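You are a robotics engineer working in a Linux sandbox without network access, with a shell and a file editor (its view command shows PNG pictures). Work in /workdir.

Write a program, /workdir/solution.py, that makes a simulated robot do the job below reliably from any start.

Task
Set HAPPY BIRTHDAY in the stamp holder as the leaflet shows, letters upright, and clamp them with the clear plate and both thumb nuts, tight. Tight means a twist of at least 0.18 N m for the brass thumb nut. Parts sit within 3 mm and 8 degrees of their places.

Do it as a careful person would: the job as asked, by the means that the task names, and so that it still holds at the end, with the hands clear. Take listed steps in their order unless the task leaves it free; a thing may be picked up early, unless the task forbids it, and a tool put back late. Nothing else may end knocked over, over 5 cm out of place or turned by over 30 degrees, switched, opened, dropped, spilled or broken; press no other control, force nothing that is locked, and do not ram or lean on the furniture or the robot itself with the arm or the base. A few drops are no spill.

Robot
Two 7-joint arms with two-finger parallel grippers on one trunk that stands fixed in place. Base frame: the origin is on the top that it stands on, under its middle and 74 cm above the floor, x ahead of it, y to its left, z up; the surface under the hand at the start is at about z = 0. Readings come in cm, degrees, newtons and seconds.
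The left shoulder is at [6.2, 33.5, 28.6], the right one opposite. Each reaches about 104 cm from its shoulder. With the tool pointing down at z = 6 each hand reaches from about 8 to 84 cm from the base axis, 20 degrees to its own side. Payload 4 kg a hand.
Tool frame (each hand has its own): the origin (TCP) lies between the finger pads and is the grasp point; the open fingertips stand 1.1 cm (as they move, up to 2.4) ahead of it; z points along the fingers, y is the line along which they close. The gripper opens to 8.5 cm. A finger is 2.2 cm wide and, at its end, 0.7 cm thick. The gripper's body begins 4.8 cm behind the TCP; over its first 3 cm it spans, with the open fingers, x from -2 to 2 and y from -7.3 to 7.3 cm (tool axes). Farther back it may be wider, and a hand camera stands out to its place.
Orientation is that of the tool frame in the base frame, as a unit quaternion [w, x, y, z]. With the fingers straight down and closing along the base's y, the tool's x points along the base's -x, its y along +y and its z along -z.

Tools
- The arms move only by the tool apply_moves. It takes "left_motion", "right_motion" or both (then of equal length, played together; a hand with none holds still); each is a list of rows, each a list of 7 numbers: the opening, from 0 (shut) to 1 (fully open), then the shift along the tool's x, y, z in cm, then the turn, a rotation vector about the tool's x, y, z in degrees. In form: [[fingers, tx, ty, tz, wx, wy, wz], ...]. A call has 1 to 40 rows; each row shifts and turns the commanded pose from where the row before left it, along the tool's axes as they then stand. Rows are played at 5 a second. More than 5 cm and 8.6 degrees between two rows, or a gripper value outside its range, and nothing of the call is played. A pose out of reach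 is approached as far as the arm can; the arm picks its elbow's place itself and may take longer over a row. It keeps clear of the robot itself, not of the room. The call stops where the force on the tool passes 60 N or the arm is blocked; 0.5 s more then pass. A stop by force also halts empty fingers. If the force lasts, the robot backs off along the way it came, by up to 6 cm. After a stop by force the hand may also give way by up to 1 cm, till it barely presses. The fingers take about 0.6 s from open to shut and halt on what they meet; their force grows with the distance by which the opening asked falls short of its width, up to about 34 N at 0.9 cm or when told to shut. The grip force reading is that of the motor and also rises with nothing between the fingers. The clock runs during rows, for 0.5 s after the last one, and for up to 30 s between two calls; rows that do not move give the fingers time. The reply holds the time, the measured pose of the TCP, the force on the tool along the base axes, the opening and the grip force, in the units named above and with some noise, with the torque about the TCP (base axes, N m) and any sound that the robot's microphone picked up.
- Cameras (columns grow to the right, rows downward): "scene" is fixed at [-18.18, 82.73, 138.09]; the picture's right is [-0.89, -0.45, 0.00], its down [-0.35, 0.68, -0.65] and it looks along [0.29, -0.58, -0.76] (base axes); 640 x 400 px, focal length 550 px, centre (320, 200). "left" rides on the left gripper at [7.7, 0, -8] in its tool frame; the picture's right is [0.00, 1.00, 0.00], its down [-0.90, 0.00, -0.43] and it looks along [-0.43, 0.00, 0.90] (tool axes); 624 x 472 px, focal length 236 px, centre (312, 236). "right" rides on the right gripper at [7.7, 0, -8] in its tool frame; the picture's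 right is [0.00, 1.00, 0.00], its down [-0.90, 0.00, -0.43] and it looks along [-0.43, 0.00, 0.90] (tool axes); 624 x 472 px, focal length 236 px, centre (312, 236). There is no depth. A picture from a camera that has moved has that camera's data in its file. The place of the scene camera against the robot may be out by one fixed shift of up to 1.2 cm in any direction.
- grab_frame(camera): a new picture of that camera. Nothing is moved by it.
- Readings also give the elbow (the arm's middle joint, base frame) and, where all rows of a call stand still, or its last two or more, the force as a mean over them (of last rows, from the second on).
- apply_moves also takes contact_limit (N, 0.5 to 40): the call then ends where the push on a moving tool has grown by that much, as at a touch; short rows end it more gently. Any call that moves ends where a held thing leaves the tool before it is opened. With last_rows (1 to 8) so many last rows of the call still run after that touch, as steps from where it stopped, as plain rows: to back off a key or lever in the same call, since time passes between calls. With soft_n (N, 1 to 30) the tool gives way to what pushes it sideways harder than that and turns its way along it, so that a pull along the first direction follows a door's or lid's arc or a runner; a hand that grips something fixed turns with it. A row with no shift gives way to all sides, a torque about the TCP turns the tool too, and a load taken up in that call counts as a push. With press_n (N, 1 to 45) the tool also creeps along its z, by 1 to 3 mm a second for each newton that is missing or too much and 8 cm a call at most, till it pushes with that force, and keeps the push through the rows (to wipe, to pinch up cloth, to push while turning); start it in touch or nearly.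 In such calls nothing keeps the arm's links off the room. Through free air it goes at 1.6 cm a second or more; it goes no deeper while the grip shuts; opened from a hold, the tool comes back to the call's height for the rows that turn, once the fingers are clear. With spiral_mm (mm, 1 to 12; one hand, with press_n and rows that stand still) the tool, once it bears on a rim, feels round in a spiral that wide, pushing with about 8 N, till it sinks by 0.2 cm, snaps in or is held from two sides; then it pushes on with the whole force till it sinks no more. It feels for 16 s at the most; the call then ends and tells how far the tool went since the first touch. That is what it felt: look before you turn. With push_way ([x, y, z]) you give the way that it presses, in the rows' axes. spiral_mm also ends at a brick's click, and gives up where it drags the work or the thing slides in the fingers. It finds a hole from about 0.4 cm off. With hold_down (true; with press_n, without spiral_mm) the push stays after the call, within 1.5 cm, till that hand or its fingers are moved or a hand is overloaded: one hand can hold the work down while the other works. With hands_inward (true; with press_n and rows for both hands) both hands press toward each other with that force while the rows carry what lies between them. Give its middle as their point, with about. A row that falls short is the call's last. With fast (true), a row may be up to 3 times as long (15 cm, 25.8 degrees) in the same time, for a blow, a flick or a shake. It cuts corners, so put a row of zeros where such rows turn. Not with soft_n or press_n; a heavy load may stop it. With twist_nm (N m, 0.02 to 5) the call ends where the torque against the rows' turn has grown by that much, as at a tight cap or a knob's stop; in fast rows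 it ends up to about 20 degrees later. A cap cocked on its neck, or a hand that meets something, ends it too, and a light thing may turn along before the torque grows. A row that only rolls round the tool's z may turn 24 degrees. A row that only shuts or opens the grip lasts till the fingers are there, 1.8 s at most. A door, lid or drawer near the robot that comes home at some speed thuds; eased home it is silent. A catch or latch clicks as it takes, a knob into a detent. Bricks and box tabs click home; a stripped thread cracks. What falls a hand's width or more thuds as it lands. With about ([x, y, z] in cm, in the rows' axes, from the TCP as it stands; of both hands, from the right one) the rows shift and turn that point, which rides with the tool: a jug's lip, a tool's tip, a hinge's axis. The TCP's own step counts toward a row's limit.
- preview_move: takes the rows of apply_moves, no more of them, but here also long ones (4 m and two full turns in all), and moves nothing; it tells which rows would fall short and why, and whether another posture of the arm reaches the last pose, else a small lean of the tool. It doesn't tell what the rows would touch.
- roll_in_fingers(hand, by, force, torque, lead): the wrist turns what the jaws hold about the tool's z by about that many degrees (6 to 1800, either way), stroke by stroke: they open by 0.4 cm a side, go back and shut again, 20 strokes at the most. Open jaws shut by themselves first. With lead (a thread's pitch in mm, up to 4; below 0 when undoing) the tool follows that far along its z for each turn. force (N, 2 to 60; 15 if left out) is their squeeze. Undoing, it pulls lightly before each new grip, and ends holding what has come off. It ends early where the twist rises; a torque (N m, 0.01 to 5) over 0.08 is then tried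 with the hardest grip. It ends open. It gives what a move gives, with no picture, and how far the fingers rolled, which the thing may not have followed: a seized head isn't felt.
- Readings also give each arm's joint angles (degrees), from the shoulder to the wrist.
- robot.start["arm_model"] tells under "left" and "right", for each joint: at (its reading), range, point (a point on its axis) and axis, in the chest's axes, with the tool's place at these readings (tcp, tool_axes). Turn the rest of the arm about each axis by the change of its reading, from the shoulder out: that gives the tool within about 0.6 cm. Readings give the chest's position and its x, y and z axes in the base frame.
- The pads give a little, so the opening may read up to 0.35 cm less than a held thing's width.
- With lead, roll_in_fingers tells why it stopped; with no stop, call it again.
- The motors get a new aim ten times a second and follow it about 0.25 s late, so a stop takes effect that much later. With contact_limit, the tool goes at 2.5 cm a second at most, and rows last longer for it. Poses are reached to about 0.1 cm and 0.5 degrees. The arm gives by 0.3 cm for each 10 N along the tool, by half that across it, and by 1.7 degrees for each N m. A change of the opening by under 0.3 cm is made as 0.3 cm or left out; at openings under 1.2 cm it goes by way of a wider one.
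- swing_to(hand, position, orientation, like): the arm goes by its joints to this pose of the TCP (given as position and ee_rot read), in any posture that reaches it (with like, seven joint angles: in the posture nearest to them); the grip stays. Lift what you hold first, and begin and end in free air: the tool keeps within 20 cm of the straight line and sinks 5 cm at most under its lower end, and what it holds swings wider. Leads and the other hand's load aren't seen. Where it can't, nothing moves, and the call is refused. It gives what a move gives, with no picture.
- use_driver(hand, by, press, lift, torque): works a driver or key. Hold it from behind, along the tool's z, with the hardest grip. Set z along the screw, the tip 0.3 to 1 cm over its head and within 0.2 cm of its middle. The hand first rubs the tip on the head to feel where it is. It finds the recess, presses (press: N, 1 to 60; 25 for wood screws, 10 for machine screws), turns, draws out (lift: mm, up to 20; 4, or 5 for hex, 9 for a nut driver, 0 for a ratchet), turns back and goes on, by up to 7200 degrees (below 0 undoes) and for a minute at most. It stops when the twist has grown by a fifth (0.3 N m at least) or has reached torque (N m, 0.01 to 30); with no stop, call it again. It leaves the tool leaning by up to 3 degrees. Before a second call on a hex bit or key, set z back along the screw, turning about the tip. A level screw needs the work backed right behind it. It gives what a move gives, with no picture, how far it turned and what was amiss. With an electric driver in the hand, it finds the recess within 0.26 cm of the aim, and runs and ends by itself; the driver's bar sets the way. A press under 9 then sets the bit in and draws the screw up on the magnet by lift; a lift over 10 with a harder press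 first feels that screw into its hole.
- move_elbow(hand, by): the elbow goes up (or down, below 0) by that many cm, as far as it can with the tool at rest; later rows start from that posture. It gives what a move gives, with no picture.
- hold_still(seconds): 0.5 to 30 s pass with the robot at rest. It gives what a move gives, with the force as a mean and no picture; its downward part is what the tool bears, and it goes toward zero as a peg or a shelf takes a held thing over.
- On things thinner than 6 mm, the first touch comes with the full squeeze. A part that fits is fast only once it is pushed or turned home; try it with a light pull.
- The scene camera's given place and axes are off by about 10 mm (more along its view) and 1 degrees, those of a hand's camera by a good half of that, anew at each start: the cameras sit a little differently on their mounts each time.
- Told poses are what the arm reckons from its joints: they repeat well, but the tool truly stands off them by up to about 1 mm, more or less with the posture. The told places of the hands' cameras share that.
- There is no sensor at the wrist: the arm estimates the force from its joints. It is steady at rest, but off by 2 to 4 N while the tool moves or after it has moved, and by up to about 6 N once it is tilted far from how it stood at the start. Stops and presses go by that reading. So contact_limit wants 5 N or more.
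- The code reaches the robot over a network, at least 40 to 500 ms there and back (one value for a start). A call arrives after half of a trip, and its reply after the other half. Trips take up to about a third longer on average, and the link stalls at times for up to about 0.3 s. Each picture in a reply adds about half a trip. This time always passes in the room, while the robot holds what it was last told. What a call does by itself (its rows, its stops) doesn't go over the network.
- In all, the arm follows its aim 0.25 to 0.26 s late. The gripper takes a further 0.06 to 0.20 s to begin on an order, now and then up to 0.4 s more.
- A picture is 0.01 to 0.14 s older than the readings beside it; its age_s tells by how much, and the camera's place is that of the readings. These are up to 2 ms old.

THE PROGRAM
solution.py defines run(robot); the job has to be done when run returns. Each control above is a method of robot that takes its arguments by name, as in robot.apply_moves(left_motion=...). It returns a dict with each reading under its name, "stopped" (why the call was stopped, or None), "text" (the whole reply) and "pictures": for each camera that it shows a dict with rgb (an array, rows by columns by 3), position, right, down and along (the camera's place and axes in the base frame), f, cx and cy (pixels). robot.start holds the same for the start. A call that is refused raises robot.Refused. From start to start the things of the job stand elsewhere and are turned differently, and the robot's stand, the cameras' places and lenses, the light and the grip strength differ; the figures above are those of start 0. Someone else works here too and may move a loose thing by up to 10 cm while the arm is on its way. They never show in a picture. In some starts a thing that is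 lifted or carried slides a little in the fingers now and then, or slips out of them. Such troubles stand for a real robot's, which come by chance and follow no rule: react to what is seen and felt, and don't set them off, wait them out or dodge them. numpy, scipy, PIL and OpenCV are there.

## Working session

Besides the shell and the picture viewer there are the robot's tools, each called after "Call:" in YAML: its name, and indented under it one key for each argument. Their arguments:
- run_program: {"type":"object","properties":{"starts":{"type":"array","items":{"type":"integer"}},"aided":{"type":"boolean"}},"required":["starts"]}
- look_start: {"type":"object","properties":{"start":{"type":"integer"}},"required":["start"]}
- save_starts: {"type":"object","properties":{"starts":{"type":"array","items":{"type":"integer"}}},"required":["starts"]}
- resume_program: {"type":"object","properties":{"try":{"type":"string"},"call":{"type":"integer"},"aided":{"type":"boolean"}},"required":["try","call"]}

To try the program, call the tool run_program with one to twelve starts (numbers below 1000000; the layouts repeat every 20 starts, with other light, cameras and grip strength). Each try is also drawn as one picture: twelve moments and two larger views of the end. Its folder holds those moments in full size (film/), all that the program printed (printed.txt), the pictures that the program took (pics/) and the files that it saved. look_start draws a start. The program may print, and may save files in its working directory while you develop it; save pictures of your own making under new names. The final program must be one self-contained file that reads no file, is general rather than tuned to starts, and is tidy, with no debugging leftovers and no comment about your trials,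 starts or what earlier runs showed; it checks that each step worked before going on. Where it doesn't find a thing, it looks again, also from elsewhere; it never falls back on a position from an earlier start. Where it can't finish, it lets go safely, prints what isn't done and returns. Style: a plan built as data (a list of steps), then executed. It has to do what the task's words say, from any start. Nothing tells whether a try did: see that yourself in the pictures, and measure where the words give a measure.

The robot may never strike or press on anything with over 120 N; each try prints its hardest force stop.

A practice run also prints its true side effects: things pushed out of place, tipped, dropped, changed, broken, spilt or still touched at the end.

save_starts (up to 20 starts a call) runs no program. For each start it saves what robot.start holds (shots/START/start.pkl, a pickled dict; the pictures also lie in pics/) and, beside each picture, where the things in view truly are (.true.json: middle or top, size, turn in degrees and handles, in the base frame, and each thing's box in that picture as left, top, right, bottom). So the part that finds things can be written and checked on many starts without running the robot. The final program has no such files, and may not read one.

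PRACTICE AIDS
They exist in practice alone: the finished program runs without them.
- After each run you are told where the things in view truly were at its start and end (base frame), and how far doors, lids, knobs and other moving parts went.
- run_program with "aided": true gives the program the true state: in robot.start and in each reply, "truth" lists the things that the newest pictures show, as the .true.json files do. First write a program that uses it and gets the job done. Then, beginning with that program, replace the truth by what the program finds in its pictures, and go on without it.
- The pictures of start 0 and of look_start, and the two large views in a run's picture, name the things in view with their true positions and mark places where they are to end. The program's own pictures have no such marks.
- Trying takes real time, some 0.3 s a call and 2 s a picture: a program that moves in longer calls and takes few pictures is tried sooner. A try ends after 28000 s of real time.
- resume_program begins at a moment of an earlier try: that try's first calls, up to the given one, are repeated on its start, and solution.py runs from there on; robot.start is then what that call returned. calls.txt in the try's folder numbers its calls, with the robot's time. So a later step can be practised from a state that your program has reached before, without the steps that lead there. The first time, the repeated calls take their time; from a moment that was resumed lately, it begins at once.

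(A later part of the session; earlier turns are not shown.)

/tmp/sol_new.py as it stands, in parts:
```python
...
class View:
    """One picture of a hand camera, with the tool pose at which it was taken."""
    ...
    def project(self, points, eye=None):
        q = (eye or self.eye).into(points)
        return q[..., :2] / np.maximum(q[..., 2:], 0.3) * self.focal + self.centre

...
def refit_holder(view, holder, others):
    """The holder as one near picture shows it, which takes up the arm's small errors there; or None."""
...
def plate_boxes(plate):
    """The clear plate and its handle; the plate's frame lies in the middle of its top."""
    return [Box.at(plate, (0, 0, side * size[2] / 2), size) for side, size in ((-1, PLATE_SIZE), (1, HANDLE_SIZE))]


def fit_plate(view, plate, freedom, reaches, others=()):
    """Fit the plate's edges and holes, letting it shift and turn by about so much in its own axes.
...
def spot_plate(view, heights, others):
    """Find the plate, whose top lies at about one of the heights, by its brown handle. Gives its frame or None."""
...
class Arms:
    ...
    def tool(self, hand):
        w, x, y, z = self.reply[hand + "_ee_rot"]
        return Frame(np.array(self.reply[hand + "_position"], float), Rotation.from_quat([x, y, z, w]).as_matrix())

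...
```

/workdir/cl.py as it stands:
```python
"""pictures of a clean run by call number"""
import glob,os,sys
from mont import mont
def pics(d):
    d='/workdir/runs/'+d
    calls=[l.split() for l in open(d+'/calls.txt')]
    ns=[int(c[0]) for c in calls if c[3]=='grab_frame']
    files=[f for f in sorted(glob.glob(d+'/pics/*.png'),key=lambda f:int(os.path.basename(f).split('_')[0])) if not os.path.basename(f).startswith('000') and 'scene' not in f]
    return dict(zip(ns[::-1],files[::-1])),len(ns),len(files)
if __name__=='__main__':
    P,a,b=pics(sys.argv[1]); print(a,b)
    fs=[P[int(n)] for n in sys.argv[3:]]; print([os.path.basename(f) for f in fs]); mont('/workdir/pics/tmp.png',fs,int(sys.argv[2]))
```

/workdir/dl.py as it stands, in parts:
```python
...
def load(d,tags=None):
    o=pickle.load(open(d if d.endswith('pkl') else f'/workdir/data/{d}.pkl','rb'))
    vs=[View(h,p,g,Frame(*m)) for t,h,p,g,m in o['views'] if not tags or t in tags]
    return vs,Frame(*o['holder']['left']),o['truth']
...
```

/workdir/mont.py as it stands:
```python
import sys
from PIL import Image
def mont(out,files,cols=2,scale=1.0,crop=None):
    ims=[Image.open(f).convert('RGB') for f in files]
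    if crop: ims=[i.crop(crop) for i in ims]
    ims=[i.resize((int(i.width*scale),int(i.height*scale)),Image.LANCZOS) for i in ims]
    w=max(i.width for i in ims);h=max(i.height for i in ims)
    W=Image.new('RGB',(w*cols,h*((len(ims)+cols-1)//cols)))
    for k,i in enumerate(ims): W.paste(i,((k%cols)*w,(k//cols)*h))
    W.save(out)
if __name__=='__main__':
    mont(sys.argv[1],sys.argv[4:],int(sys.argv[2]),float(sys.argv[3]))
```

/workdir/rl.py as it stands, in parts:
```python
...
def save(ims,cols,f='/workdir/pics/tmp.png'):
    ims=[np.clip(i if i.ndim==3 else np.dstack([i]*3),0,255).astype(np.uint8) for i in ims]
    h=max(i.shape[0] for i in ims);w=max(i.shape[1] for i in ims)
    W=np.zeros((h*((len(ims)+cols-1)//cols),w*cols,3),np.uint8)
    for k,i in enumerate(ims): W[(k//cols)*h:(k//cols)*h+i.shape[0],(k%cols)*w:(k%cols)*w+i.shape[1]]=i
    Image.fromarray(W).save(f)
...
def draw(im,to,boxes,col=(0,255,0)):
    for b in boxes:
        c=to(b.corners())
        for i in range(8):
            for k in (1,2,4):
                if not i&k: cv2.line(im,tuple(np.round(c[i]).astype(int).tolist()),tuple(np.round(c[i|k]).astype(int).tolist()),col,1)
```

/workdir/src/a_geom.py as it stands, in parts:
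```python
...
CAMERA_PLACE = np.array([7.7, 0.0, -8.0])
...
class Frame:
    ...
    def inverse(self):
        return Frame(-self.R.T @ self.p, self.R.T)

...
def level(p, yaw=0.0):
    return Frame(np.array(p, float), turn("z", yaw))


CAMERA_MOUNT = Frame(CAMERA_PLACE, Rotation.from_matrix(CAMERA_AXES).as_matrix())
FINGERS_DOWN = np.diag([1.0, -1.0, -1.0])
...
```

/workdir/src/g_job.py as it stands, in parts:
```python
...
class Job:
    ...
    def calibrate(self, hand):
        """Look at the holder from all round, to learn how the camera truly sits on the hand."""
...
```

View /workdir/pics/tmp.png

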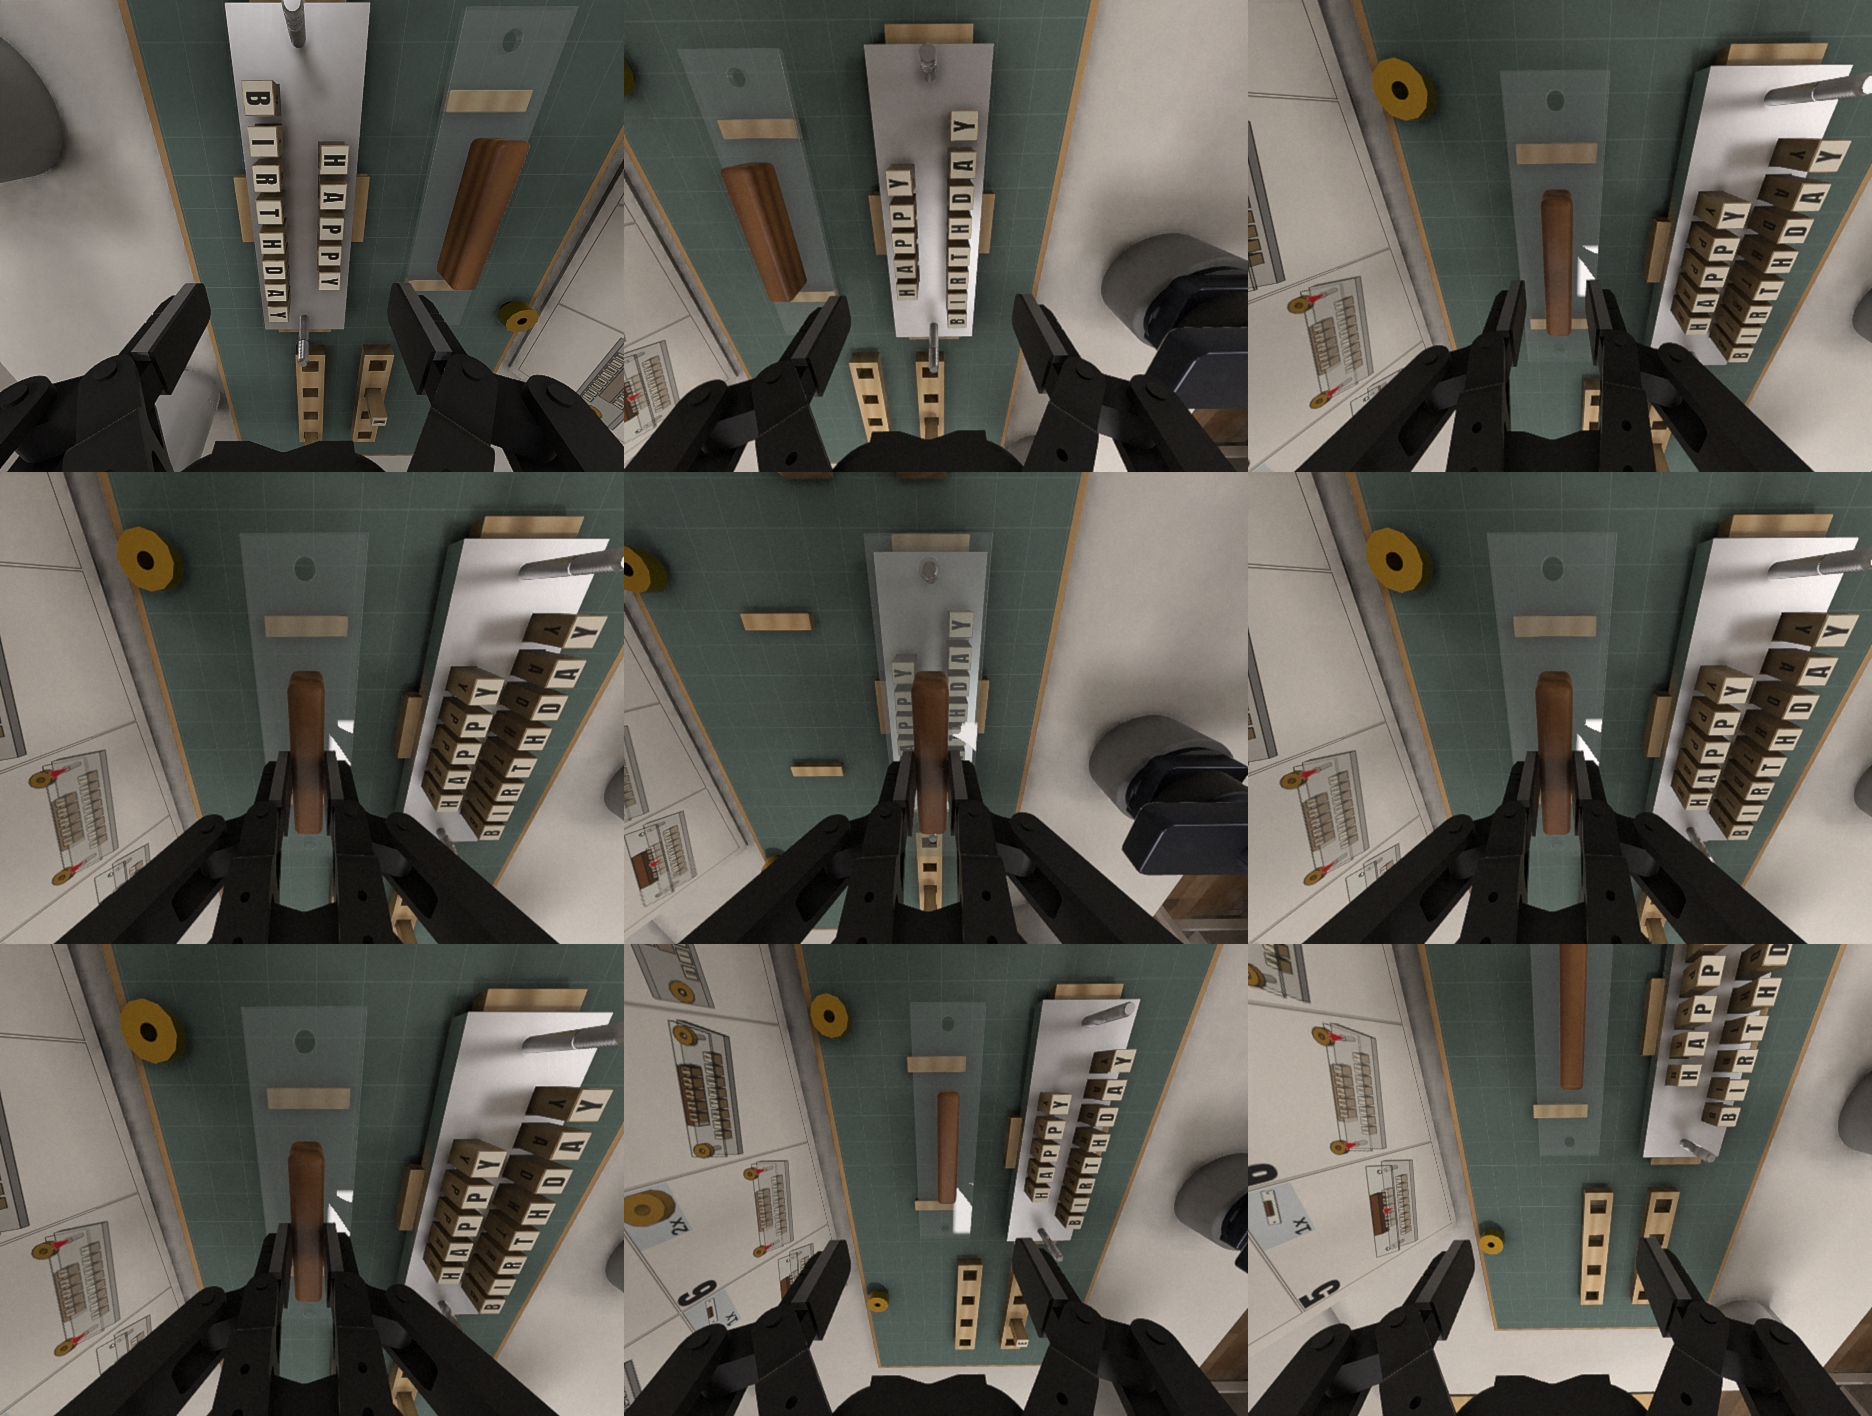

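```bash
cd /workdir && sed -n 1,75p src/b_view.py && cat src/d2_parts.py && cat dev_proxy.py
```

```text
# ---------------------------------------------------------------- pictures

class View:
    """One picture of a hand camera, with the tool pose at which it was taken."""

    def __init__(self, hand, picture, gap, mount=CAMERA_MOUNT):
        self.hand, self.gap, self.mount = hand, gap, mount
        self.rgb = cv2.GaussianBlur(picture["rgb"].astype(np.float32), (0, 0), 0.5)
        self.grey = picture["rgb"].mean(2).astype(np.float32)
        self.focal = picture["f"]
        self.centre = np.array([picture["cx"], picture["cy"]]) - 0.5
        axes = np.column_stack([picture["right"], picture["down"], picture["along"]])
        told = Frame(np.array(picture["position"], float), Rotation.from_matrix(axes).as_matrix())
        self.tool = told @ CAMERA_MOUNT.inverse()
        self.fields = {}           # the open field for each mount that has been assumed

    @property
    def eye(self):
        return self.tool @ self.mount

    def project(self, points, eye=None):
        q = (eye or self.eye).into(points)
        return q[..., :2] / np.maximum(q[..., 2:], 0.3) * self.focal + self.centre

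    def rays(self, pixels):
        flat = (np.asarray(pixels, float) - self.centre) / self.focal
        return unit(np.concatenate([flat, np.ones(flat.shape[:-1] + (1,))], -1) @ self.eye.R.T)

    def hit(self, pixels, z):
        rays, eye = self.rays(pixels), self.eye.p
        return eye + rays * (z - eye[2]) / np.minimum(rays[..., 2:], -1e-3)

    def fineness(self, point):
        """Pixels to a cm of a level face at the point."""
        eye, ray = self.eye, unit(point - self.eye.p)
        return self.focal / max(eye.into(point)[2], 1.0) * np.sqrt(max(-ray[2], 0) / max(ray @ eye.R[:, 2], 0.1))

    def faces(self, point):
        """Whether a level face at the point is seen steeply and finely enough to be measured."""
        return unit(self.eye.p - point)[2] > 0.62 and self.fineness(point) > 8

    def cover(self, boxes, grow=0.0):
        """The pixels that the boxes cover."""
        mask, eye = np.zeros(self.rgb.shape[:2], np.uint8), self.eye
        for box in boxes:
            corners = box.corners(grow)
            if eye.into(corners)[:, 2].max() > 1.0:
                hull = cv2.convexHull(np.round(self.project(corners, eye) * 8).astype(np.int32))
                cv2.fillConvexPoly(mask, hull, 1, shift=3)
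        return mask > 0

    def open_field(self):
        """The pixels that show the room and not the robot's own fingers."""
        if self.mount not in self.fields:
            grow = 0.5 if self.mount is CAMERA_MOUNT else 0.06
            free = ~self.cover([Box(self.tool @ b.frame, b.half) for b in finger_boxes(self.gap)], grow)
            free[:2], free[-2:], free[:, :2], free[:, -2:] = False, False, False, False
            self.fields[self.mount] = free
        return self.fields[self.mount]

    def sees(self, points, boxes=(), grow=0.0):
        eye = self.eye
        seen = lookup(self.open_field(), self.project(points, eye)) & (eye.into(points)[..., 2] > 2.0)
        for box in boxes:
            seen &= ~box.hides(eye.p, points, grow)
        return seen

    def patch(self, image, frame, half, scale):
        """The image laid flat onto a frame's x-y plane, x up and y to the left, and what of it is seen."""
        xs, ys = ((np.arange(int(round(2 * h * scale)))[::-1] + 0.5) / scale - h for h in half)
        grid = frame.out(np.stack([*np.meshgrid(xs, ys, indexing="ij"), np.zeros((len(xs), len(ys)))], -1))
        pixels = self.project(grid).astype(np.float32)
        flat = cv2.remap(image, pixels, None, cv2.INTER_LINEAR, borderMode=cv2.BORDER_REPLICATE)


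# ---------------------------------------------------------------- the nuts and the plate

NUT_SHARE = 0.72                                   # how much of a nut's outline has to lie on edges


def fit_nut(view, frame, freedom, reaches=(3, 2, 1.5), bore=True):
    """Fit a nut's top, letting it shift by about so much along each of the frame's axes."""
    outlines = [circle(np.zeros(3), NUT_RADIUS, 36)] + bore * [circle(np.zeros(3), NUT_BORE, 14, hollow=True)]
    parts = [(view, view.rgb, outline.only(view.sees(frame.out(outline.points))), False) for outline in outlines]
    x, shares = fit_edges(parts, lambda x, _: (frame.nudged(np.r_[x, 0, 0, 0]), view.eye), freedom, reaches, 5.0)
    return frame.nudged(np.r_[x, 0, 0, 0]), shares.mean()


def spot_nuts(view, bench):
    """The names and frames of all nuts that lie flat."""
    scale, half = 6, (21.0, 21.0)
    plane = level([*view.eye.p[:2], bench.board + NUT_HEIGHT])
    glare = view.rgb[..., :2].min(2) > 245
    yellow, seen = view.patch(np.maximum(ratio(view, 1, 2), 0.8 * glare).astype(np.float32), plane, half, scale)
    red, _ = view.patch(np.log(view.rgb[..., 0] + 10), plane, half, scale)
    radius = np.hypot(*np.mgrid[-14:15, -14:15]) / scale
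    bore, ring, around = (((radius >= a) & (radius < b)).astype(np.float32)
                          for a, b in ((0, 0.25), (0.6, 1.1), (2.0, 2.35)))

    def mean(image, zone):
        return cv2.filter2D(image, -1, zone / zone.sum())

    score = np.minimum(mean(yellow, ring) - mean(yellow, around), mean(red, ring) - mean(red, bore))
    score *= cv2.erode(seen.astype(np.float32), (radius < 1.1).astype(np.uint8))
    found = []
    for row, column in peaks(score, 0.25, 13):
        p = plane.out([half[0] - (row + 0.5) / scale, half[1] - (column + 0.5) / scale, 0])
        frame = level(view.hit(view.project(p), bench.floor(p, slots=False) + NUT_HEIGHT))
        if unit(view.eye.p - frame.p)[2] > 0.62:
            frame, share = fit_nut(view, frame, (0.3, 0.3, 0.001))
            if share > NUT_SHARE:
                found.append((NUT, frame))
    return found


def plate_boxes(plate):
    """The clear plate and its handle; the plate's frame lies in the middle of its top."""
    return [Box.at(plate, (0, 0, side * size[2] / 2), size) for side, size in ((-1, PLATE_SIZE), (1, HANDLE_SIZE))]


def fit_plate(view, plate, freedom, reaches, others=()):
    """Fit the plate's edges and holes, letting it shift and turn by about so much in its own axes.
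    Gives its frame and how well the edges and the clearer hole fit."""
    holes = [circle(np.array([0, s * STUD_Y, 0.0]), PLATE_HOLE, 24, hollow=True) for s in (1, -1)]
    parts = []
    for outline in (rectangle(np.zeros(3), PLATE_SIZE, 0.4), *holes):
        seen = view.sees(plate.out(outline.points), [plate_boxes(plate)[1], *others], 0.25)
        parts.append((view, view.rgb[..., 2], outline.only(seen & (seen.sum() > 15)), True))
    x, shares = fit_edges(parts, lambda x, _: (plate.nudged(x), view.eye), freedom, reaches, 1.5)
    return plate.nudged(x), min(shares[0], shares[1:].max())


def shows_handle(view, plate):
    """Whether the plate's brown handle shows where it should; one that is out of sight is taken on trust."""
    def redness(xs, z):
        points = plate.out([(x, y, z) for x in xs for y in np.linspace(-4, 4, 17)])
        return lookup(ratio(view, 0, 1), view.project(points[view.sees(points)]))

    handle, beside = redness((-0.4, 0, 0.4), HANDLE_SIZE[2]), redness((-2.4, 2.4), 0)
    return min(len(handle), len(beside)) < 5 or np.median(handle) > np.percentile(beside, 20) + 0.07


def spot_plate(view, heights, others):
    """Find the plate, whose top lies at about one of the heights, by its brown handle. Gives its frame or None."""
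    scale, reach, half = 4, 6.5, (16.0, 16.0)
    plane = level([*view.eye.p[:2], heights[0] + HANDLE_SIZE[2] / 2])
    flat, seen = view.patch(ratio(view, 0, 1), plane, half, scale)
    flat = np.clip(flat - np.median(flat[seen]), 0, 0.6) * seen
    ticks = reach - np.arange(int(2 * reach * scale) + 1) / scale
    grid = np.stack(np.meshgrid(ticks, ticks, indexing="ij"), -1)
    best = (0.0, None, None)
    for yaw in np.arange(-90, 90, 3.0):
        beyond = (np.abs(grid @ turn("z", yaw)[:2, :2]) - (1.1, 5.3)).max(-1)
        inside, around = beyond < 0, (beyond > 0.5) & (beyond < 1.3)
        score = cv2.filter2D(flat, -1, (inside / inside.sum() - around / around.sum()).astype(np.float32),
                             borderType=cv2.BORDER_CONSTANT)
        _, top, _, cell = cv2.minMaxLoc(score)
        if top > best[0]:
            best = (top, cell, yaw)
    if best[0] < 0.15:
        return None
    _, (column, row), yaw = best
    handle = view.project(plane.out([half[0] - (row + 0.5) / scale, half[1] - (column + 0.5) / scale, 0]))
    resting, askew = (0.5, 0.5, 0.001, 0.001, 0.001, 3), (0.5, 0.5, 0.5, 3, 5, 3)
    for freedom, z, along in itertools.product((resting, askew), heights, (0, 0.6, -0.6, 1.2, -1.2)):
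        guess = level([*view.hit(handle, z + HANDLE_SIZE[2] / 2)[:2], z], yaw) @ level([0, along, 0])
        plate, share = fit_plate(view, guess, freedom, (7, 4, 3, 2, 1.5), others)
        if share > (0.75 if freedom is resting else 0.85):
            return plate
    return None


# ================= development wrapper
import time, pickle, io, sys, base64, traceback, re, copyreg
STATE = None
STOP_AT = None
def _rebuild(name):
    return object.__new__(globals()[name])
class _P(pickle.Pickler):
    def persistent_id(self, o):
        if isinstance(o, Proxy): return 'robot'
        if isinstance(o, type) and globals().get(o.__name__) is o and o.__module__ == Frame.__module__: return 'class ' + o.__name__
        if o is CAMERA_MOUNT: return 'mount'
    def reducer_override(self, o):
        if not isinstance(o, type) and type(o).__module__ == Frame.__module__ and hasattr(o, '__dict__') and not callable(o):
            return (copyreg._reconstructor, (type(o), object, None), dict(vars(o))) if not isinstance(o, Slot) else (Slot, (o.letter, o.x, o.y))
        return NotImplemented
def dumps(o):
    b = io.BytesIO(); _P(b).dump(o); return b.getvalue()
def loads(b, robot=None):
    class U(pickle.Unpickler):
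        def persistent_load(self, k):
            return robot if k == 'robot' else CAMERA_MOUNT if k == 'mount' else globals()[k.split()[1]]
    return U(io.BytesIO(b)).load()
class Proxy:
    def __init__(s, robot):
        s.r, s.start, s.Refused, s.n, s.log, s.meta, s.job = robot, robot.start, robot.Refused, 0, open('log.txt', 'w'), [], None
        s.states = {}
    def say(s, *a):
        print(*a, file=s.log); s.log.flush()
    def __getattr__(s, name):
        f = getattr(s.r, name)
        def call(**k):
            fr, chain = sys._getframe(1), []
            while fr and fr.f_code.co_name not in ('attempt', 'run'):
                chain.append(fr.f_code.co_name); fr = fr.f_back
            who = '<'.join(c for c in chain if c not in ('move', 'go', 'call', '<genexpr>', '<listcomp>'))
            hand = k.get('hand') or k.get('camera') or ('left' if 'left_motion' in k else 'right')
            opts = ' '.join('%s=%s' % (a, len(b) if a.endswith('motion') else np.round(b, 2).tolist() if isinstance(b, (list, float)) else b) for a, b in k.items() if a not in ('hand', 'camera'))
            s.n += 1
            try: r = f(**k)
            except s.Refused as e:
                s.say(s.n, name, who, opts, 'REFUSED', e); raise
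            if name == 'grab_frame':
                j = s.job
                s.meta.append(dict(n=s.n, hand=hand, who=who, gap=j.arms.gap(hand), truth=r.get('truth'), state=dumps((j.arms.mount[hand], j.load, j.bench, j.holder))))
                s.say(s.n, 'PIC', hand, who, len(s.meta))
            elif name == 'preview_move':
                if 'fall short' in r['text']: s.say(s.n, 'preview', hand, who, r['text'][:300])
            else:
                w, x, y, z = r[hand + '_ee_rot']; a = Aim.of(Frame(np.array(r[hand + '_position']), Rotation.from_quat([x, y, z, w]).as_matrix()), 0)
                extra = ' | '.join(l for l in r['text'].split('\n') if not re.match(r'(t|left.*|right.*|chest .*|truth.*|head pan.*|stops so far):', l) and l.strip())
                s.say(s.n, 't%.1f' % r['t'], name.replace('apply_moves', 'mv'), who, opts.replace('_motion', ''), '->', np.round(a.p, 2).tolist(), 'y%.1f l%.1f r%.1f' % (a.yaw, a.lean, a.roll), 'g%.2f' % r[hand + '_finger_gap'],
                      'F', np.round(r[hand + '_ft_force'], 1).tolist(), 'M%.2f' % r[hand + '_moment'][2], extra[:400], 'J', *np.round(r[hand + '_joint angles']).astype(int).tolist())
                if r.get('truth') is not None: s.truth = r['truth']
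            return r
        return call
_attempt, _Job = attempt, Job
def run(robot):
    p = Proxy(robot); t0 = time.process_time(); first = 0
    if STATE:
        first, p.n, job = loads(base64.b64decode(STATE), p)
        job.__dict__.setdefault('turns', {STUD_Y: 0.0, -STUD_Y: 0.0})
        if 'left_position' in robot.start: job.arms.reply = robot.start
    else:
        job = Job(p)
    p.job = job
    try:
        for number, step in enumerate(PLAN):
            if number < first: continue
            if STOP_AT and step.title.startswith(STOP_AT): print('dev stop'); return
            for k in range(step.tries):
                job.arms.reply = {a: b for a, b in job.arms.reply.items() if a != 'pictures'}
                p.states[p.n] = dumps((number, p.n, job)); p.say('==', step.title, 'try', k, 'after call', p.n, 'cpu %.0f' % (time.process_time() - t0))
                if attempt(p, '[%d] ' % p.n + step.title, step.action, job, *step.arguments): break
                p.say('-- trouble')
                if not any(attempt(p, 'getting clear', job.recover) for _ in range(3)): attempt(p, 'letting go', job.let_go)
            else:
                print('Not done:', step.title); return
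        print('done, t=%.0f cpu=%.0f' % (job.arms.reply['t'], time.process_time() - t0))
    except Exception:
        print('lost' if 'lost' in traceback.format_exc()[-8:] else traceback.format_exc()[-1500:])
    finally:
        p.log.close(); pickle.dump(dict(meta=p.meta, states=p.states), open('meta.pkl', 'wb'))
```

```bash
cd /workdir && sed -n 75,200p src/b_view.py && cat src/c_holder.py
```

```text
        flat = cv2.remap(image, pixels, None, cv2.INTER_LINEAR, borderMode=cv2.BORDER_REPLICATE)
        return flat, lookup(self.open_field(), pixels)


def lookup(image, pixels):
    """The values at the nearest pixels; the border stands in for what lies outside."""
    columns = np.clip(np.rint(pixels[..., 0]), 0, image.shape[1] - 1).astype(int)
    rows = np.clip(np.rint(pixels[..., 1]), 0, image.shape[0] - 1).astype(int)
    return image[rows, columns]


def ratio(view, a, b):
    """How much stronger one colour channel is than another, whatever the brightness."""
    return np.log((view.rgb[..., a] + 10) / (view.rgb[..., b] + 10))


def peaks(score, least, size):
    return zip(*np.nonzero((score > least) & (score == cv2.dilate(score, np.ones((size, size))))))


def sample(image, pixels):
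    return map_coordinates(image, [pixels[..., 1], pixels[..., 0]], order=1, mode="nearest")


@dataclass
class Outline:
    """Points on a thing's edges, with the edges' directions and the ways toward their inner side."""
    points: np.ndarray
    along: np.ndarray
    inward: np.ndarray

    def __add__(self, other):
        return Outline(*(np.concatenate([a, b]) for a, b in zip(vars(self).values(), vars(other).values())))

    def only(self, keep):
        return Outline(self.points[keep], self.along[keep], self.inward[keep])

    def placed(self, frame):
        return Outline(frame.out(self.points), self.along @ frame.R.T, self.inward @ frame.R.T)


def rectangle(centre, size, spacing, hollow=False):
    rows = []
    for axis, sign in itertools.product((0, 1), (1, -1)):
        normal, along, reach = np.eye(3)[axis] * sign, np.eye(3)[1 - axis], size[1 - axis] / 2 - 0.25
        for t in np.linspace(-reach, reach, max(2, int(2 * reach / spacing) + 1)):
            rows.append((centre + normal * size[axis] / 2 + along * t, along, normal if hollow else -normal))
    return Outline(*(np.array(column) for column in zip(*rows)))


def circle(centre, radius, count, hollow=False):
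    a = np.arange(count) * 2 * np.pi / count
    out = np.column_stack([np.cos(a), np.sin(a), 0 * a])
    return Outline(centre + radius * out, np.cross(UP, out), out if hollow else -out)


def find_edges(view, image, outline, reach, signed=True, eye=None):
    """Search across each outline point for the steepest step, which if signed rises inward.
    Gives the pixels found, the search directions and the steps' heights."""
    start = view.project(outline.points, eye)
    along = unit(view.project(outline.points + 0.01 * outline.along, eye) - start)
    across = np.column_stack([-along[:, 1], along[:, 0]])
    inward = view.project(outline.points + 0.01 * outline.inward, eye) - start
    across *= np.where((across * inward).sum(1) < 0, -1, 1)[:, None]
    offsets = np.arange(-reach - 1.0, reach + 1.01, 0.5)
    line = start[:, None] + across[:, None] * offsets[:, None]
    strip = line[None] + np.array([-1, 0, 1])[:, None, None, None] * along[:, None]
    planes = [image] if image.ndim == 2 else [image[..., k] for k in range(image.shape[2])]
    profile = np.stack([sample(plane, strip).mean(0) for plane in planes])
    steps = profile[..., 2:] - profile[..., :-2]
    steps = steps[0] if signed else np.linalg.norm(steps, axis=0)
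    best, index = steps[:, 1:-1].argmax(1) + 1, np.arange(len(start))
    before, peak, after = (steps[index, best + k] for k in (-1, 0, 1))
    shift = np.clip(0.5 * (before - after) / np.minimum(before - 2 * peak + after, -1e-6), -1, 1)
    peak = np.where((peak >= before) & (peak >= after), peak, 0.0)
    return start + across * (offsets[best + 1] + 0.5 * shift)[:, None], across, peak


def solve(residuals, x, spread, softness, rounds=4):
    """Robust least squares; spread tells how far each unknown is expected to lie from zero."""
    x, spread = np.array(x, float), np.asarray(spread, float)
    for _ in range(rounds):
        r = residuals(x)
        J = np.column_stack([(residuals(x + step) - r) / 1e-4 for step in np.eye(len(x)) * 1e-4])
        weight = 1 / (1 + (r / softness) ** 2) / 0.5 ** 2
        x -= np.linalg.solve(J.T @ (J * weight[:, None]) + np.diag(spread ** -2),
                             J.T @ (weight * r) + x / spread ** 2)
    return x


def fit_edges(parts, place, spread, reaches, floor=3.0):
    """Fit outlines to pictures. parts holds (view, image, outline, signed); place(x, k) gives the
    thing's frame and the camera's frame for part k. Edges may seem a little fatter or thinner
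    than they are, which is fitted as well. Gives x and, for each part, the share of points on an edge."""
    x, shares = np.zeros(len(spread) + 1), np.zeros(len(parts))
    used = [(k, *part) for k, part in enumerate(parts) if len(part[2].points)]
    for reach in reaches if used else ():
        found = []
        for k, view, image, outline, signed in used:
            frame, eye = place(x[:-1], k)
            pixels, across, height = find_edges(view, image, outline.placed(frame), reach, signed, eye)
            keep = height > floor
            found.append((k, view, outline.points[keep], pixels[keep], across[keep]))

        def residuals(y):
            gaps = []
            for k, view, points, pixels, across in found:
                frame, eye = place(y[:-1], k)
                gaps.append(((view.project(frame.out(points), eye) - pixels) * across).sum(1) - y[-1])
            return gaps

        x = solve(lambda y: np.concatenate(residuals(y)), x, [*spread, 0.3], max(0.5, reach / 4), rounds=3)
        for (k, _, _, outline, _), gaps in zip(used, residuals(x)):
            shares[k] = np.sum(np.abs(gaps) < 0.8) / len(outline.points)
    return x[:-1], shares


# ---------------------------------------------------------------- the holder and the cameras' mounts

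@dataclass(frozen=True)
class Slot:
    letter: str
    x: float
    y: float


SLOTS = [Slot(letter, x, ((len(text) - 1) / 2 - k) * SLOT_PITCH)
         for text, x in LINES for k, letter in enumerate(text)]


def holder_outline():
    outline = rectangle(np.zeros(3), HOLDER_SIZE, 0.5)
    for slot in SLOTS:
        outline += rectangle(np.array([slot.x, slot.y, 0.0]), (SLOT_WIDTH, SLOT_WIDTH), 0.5, hollow=True)
    return outline


def spot_holder(view, around, half, yaws):
    """Match the pattern of the empty slots in a picture. Gives the holder's frame and the match."""
    scale, reach = 6, 13.0

    def contrast(image):
        return cv2.GaussianBlur(image, (0, 0), 0.2 * scale) - cv2.GaussianBlur(image, (0, 0), 1.2 * scale)

    flat, seen = view.patch(np.log(view.rgb[..., 2] + 20), level(around), np.add(half, reach), scale)
    flat = contrast(flat) * cv2.erode(seen.astype(np.float32), np.ones((7, 7)))
    ticks = reach - (np.arange(int(2 * reach * scale)) + 0.5) / scale
    grid = np.stack(np.meshgrid(ticks, ticks, indexing="ij"), -1)
    best = (-1.0, None)
    for yaw in yaws:
        q = grid @ turn("z", yaw)[:2, :2]
        pattern = (np.abs(q) < np.array(HOLDER_SIZE[:2]) / 2).all(-1).astype(np.float32) * 0.7
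        for slot in SLOTS:
            pattern[(np.abs(q - (slot.x, slot.y)) < SLOT_WIDTH / 2).all(-1)] = -0.3
        _, score, _, (column, row) = cv2.minMaxLoc(cv2.matchTemplate(flat, contrast(pattern), cv2.TM_CCORR_NORMED))
        if score > best[0]:
            best = (score, level(np.add(around, (half[0] - row / scale, half[1] - column / scale, 0)), yaw))
    return best[1], best[0]


def calibrate(views, holder):
    """Find how a camera truly sits on its hand, and the holder, from pictures taken all round it:
    first how far ahead it sits, then roughly from the pattern of the slots, then finely from their edges."""
    marks = np.array([(x, y, 0.0) for x in (-2, 2) for y in (-6, 0, 6)])
    nominal, outline = level((*holder.p[:2], HOLDER_TOP), holder.yaw), holder_outline()
    spread = np.array([0.6, 0.6, 1.2] + [1.0] * 3 + [3, 3, 0.3, 5])

    def unpack(x):
        return CAMERA_MOUNT.nudged(x[:6]), nominal.nudged(np.r_[x[6:9], 0, 0, x[9]])

    def matches(x):
        mount, frame = unpack(x)
        for view in views:
            view.mount = mount
            yield view, *spot_holder(view, frame.p, (3, 3), frame.yaw + np.arange(-4, 4.1, 1.0))

    def residuals(x):
        mount, frame = unpack(x)
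        return np.concatenate([(view.project(frame.out(marks), view.tool @ mount) - pixels).ravel() / 3
                               for view, pixels in sightings])

    def place(x, k):
        mount, frame = unpack(known + x[:10])
        return frame, parts[k][0].tool.nudged(x[10 + 6 * k:16 + 6 * k]) @ mount

    known = max(np.outer(range(-2, 3), np.eye(10)[2]), key=lambda x: sum(score for _, _, score in matches(x)))
    for _ in range(2):
        sightings = [(view, view.project(frame.out(marks))) for view, frame, score in matches(known) if score > 0.3]
        if len(sightings) < 3:
            raise Trouble("the holder is not seen from enough sides")
        known = solve(residuals, known, spread, 1.0, rounds=8)
        parts = [(view, view.rgb[..., 2], outline.only(view.sees(unpack(known)[1].out(outline.points))), True)
                 for view, _ in sightings]
        x, shares = fit_edges(parts, place, [*spread, *([0.015] * 3 + [0.03] * 3) * len(parts)], (4, 3, 2, 1.5, 1.5))
        known += x[:10]
    if shares.mean() < 0.6:
        raise Trouble("the holder's edges do not fit the pictures")
    return unpack(known)


def refit_holder(view, holder, others):
    """The holder as one near picture shows it, which takes up the arm's small errors there; or None."""
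    outline = holder_outline()
    points = holder.out(outline.points)
    keep = view.sees(points, others, 0.08) & (np.linalg.norm(points - view.eye.p, axis=1) < 26)

    def place(x, _):
        return holder.nudged(np.r_[x[:3], 0, 0, x[3]]), view.eye

    x, shares = fit_edges([(view, view.rgb[..., 2], outline.only(keep), True)], place,
                          (0.2, 0.2, 0.02, 0.5), (3, 2, 1.5))
    return place(x, 0)[0] if keep.sum() > 25 and shares[0] > 0.5 else None
```

```bash
cd /workdir && cat > t_7001.py <<'E'
from rl import *
import cl
P,_,_=cl.pics('027_start7001')
def V(n,gap,mount=CAMERA_MOUNT):
    f=P[n]; j=json.load(open(f[:-3]+'json')); j['rgb']=np.array(Image.open(f).convert('RGB')); return View(f.split('_')[-1][:-4],j,gap,mount)
ns=sorted(P); print(ns[:14])
mount,H=calibrate([V(n,8.5) for n in ns[1:6]],level((22,-7,3.2),0)); print(mount.p-CAMERA_PLACE,H.p,H.yaw)
def eul(R): return Rotation.from_matrix(R).as_euler('xyz',degrees=True).round(2)
v=V(360,3.4,mount); pl=spot_plate(v,(2.75,1.95),[]); print('rest',pl.p.round(2),eul(pl.R))
pl,sh=fit_plate(v,pl,(0.3,0.3,0.1,0.2,0.001,2),(6,4,2,1.5)); print('rest',pl.p.round(2),eul(pl.R),sh,'tool',v.tool.p.round(2))
ims=[]
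for n0,seq in ((365,(365,367,375,379)),(407,(407,409))):
  held=None
  for n in seq:
    v=V(n,1.8,mount)
    if held is None:
        guess=level((v.tool.p[0],v.tool.p[1],pl.p[2]+3),pl.yaw); held=v.tool.inverse()@guess
    f,sh=fit_plate(v,v.tool@held,(0.05, 0.3, 0.03, 0.3, 0.01, 0.3), (5, 3, 2, 1.5))
    g,sh2=fit_plate(v,f,(0.1, 0.5, 0.5, 3, 1, 0.5), (5, 3, 2, 1.5))
    held=v.tool.inverse()@f
    print(n,'tool',v.tool.p.round(2),eul(v.tool.R@FINGERS_DOWN),'fit',f.p.round(2),eul(f.R),'%.2f'%sh,'free',g.p.round(2),eul(g.R),'%.2f'%sh2, 'held',held.p.round(2))
    if n in (367,409):
        h=refit_holder(v,H,plate_boxes(f)); print('  holder',None if h is None else (h.p.round(2),round(h.yaw,2)))
    im=v.rgb.copy(); im=cv2.resize(im[30:430,200:420],None,fx=2,fy=2); draw(im,lambda Q:(v.project(Q)-(200,30)+.5)*2,plate_boxes(f)); ims.append(im)
save(ims,3)
E
python3 t_7001.py
```

```text
[4, 8, 11, 14, 17, 20, 23, 26, 29, 32, 35, 39, 42, 45]
[ 0.80982152  0.22093817 -0.43418992] [22.06341677 -6.99285051  3.16738203] 0.322355318637793
rest [33.5  -6.94  2.75] [-0.   -0.    0.31]
rest [33.49 -6.94  2.66] [ 0.1  -0.    0.34] 0.96 tool [33.63 -6.93  9.08]
365 tool [33.46 -6.96  8.73] [ 2.000e-02 -2.000e-02 -8.942e+01] fit [33.51 -6.92  5.59] [-1.11 -0.    0.33] 0.14 free [33.56 -6.97  4.79] [2.81 0.27 0.13] 0.67 held [-0.05 -0.04  3.13]
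367 tool [22.  -7.  12.4] [-2.000e-02  1.300e-01 -8.947e+01] fit [21.93 -6.83  9.26] [-1.25  0.05  0.59] 0.35 free [21.9  -6.82  9.18] [-1.24  0.14  0.96] 0.31 held [-0.16  0.07  3.14]
  holder None
375 tool [33.57 -6.99  8.77] [ 1.000e-02  1.400e-01 -8.976e+01] fit [33.34 -6.71  5.6 ] [-1.67  0.04  1.07] 0.25 free [33.44 -6.98  4.86] [ 2.53 -0.85  1.02] 0.66 held [-0.27  0.23  3.17]
379 tool [33.6  -6.97  8.74] [ 1.20e-01  5.00e-02 -8.93e+01] fit [33.27 -6.65  5.54] [-1.63 -0.07  1.73] 0.08 free [33.39 -6.87  4.96] [ 1.83 -0.16  1.32] 0.25 held [-0.33  0.34  3.2 ]
407 tool [32.69 -7.04  8.69] [  0.23   0.22 -89.58] fit [32.7  -7.    5.65] [ 0.01 -0.    0.25] 0.92 free [32.71 -6.99  5.51] [-0.97 -0.22  0.18] 0.95 held [-0.03 -0.    3.04]
409 tool [21.94 -6.97 12.29] [ -0.09   0.2  -89.6 ] fit [22.03 -6.92  9.15] [ 1.64  0.32 -0.01] 0.63 free [22.07 -6.96  9.2 ] [ 3.15  1.53 -0.2 ] 0.66 held [-0.05 -0.1   3.14]
  holder None
```

```bash
cd /workdir; awk '$2>455 && $2<560' runs/027_start7009/calls.txt | awk '{printf "%s:%s:%s ", $1,$2,substr($4,1,5)} END{print ""}'
```

```text
279:457.4:roll_ 280:461.2:apply 281:470.9:roll_ 282:474.7:apply 283:486.4:roll_ 284:490.2:apply 285:502.8:roll_ 286:506.6:apply 287:517.4:roll_ 288:521.2:apply 289:530.9:roll_ 290:534.7:apply 291:545.4:roll_ 292:549.2:apply 293:558.9:roll_ 
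```

```bash
cd /workdir && awk '$1>238 && $1<280' runs/027_start7009/calls.txt | awk '{printf "%s:%s:%s ", $1,$2,substr($4,1,5)} END{print ""}'; python3 cl.py 027_start7009 2 $(awk '$1>238 && $1<280 && $4=="grab_frame"{print $1}' runs/027_start7009/calls.txt | tail -6 | head -4)
```

```text
239:350.7:apply 240:351.6:apply 241:351.7:grab_ 242:354.3:apply 243:354.4:grab_ 244:357.9:apply 245:375.1:apply 246:376.5:apply 247:377.8:apply 248:377.9:grab_ 249:381.1:apply 250:381.2:previ 251:383.2:apply 252:383.2:grab_ 253:385.8:apply 254:386.9:apply 255:388.1:apply 256:389.2:apply 257:389.3:grab_ 258:390.4:apply 259:392.8:apply 260:392.9:previ 261:396.1:apply 262:396.2:grab_ 263:398.7:apply 264:399.9:apply 265:401.3:apply 266:404.5:apply 267:404.5:grab_ 268:407.5:apply 269:408.4:apply 270:410.0:apply 271:413.8:apply 272:413.9:grab_ 273:416.1:apply 274:416.8:apply 275:426.6:roll_ 276:430.4:apply 277:442.9:roll_ 278:446.7:apply 279:457.4:roll_ 
94 94
['287_right.png', '291_left.png', '296_left.png', '302_right.png']
```

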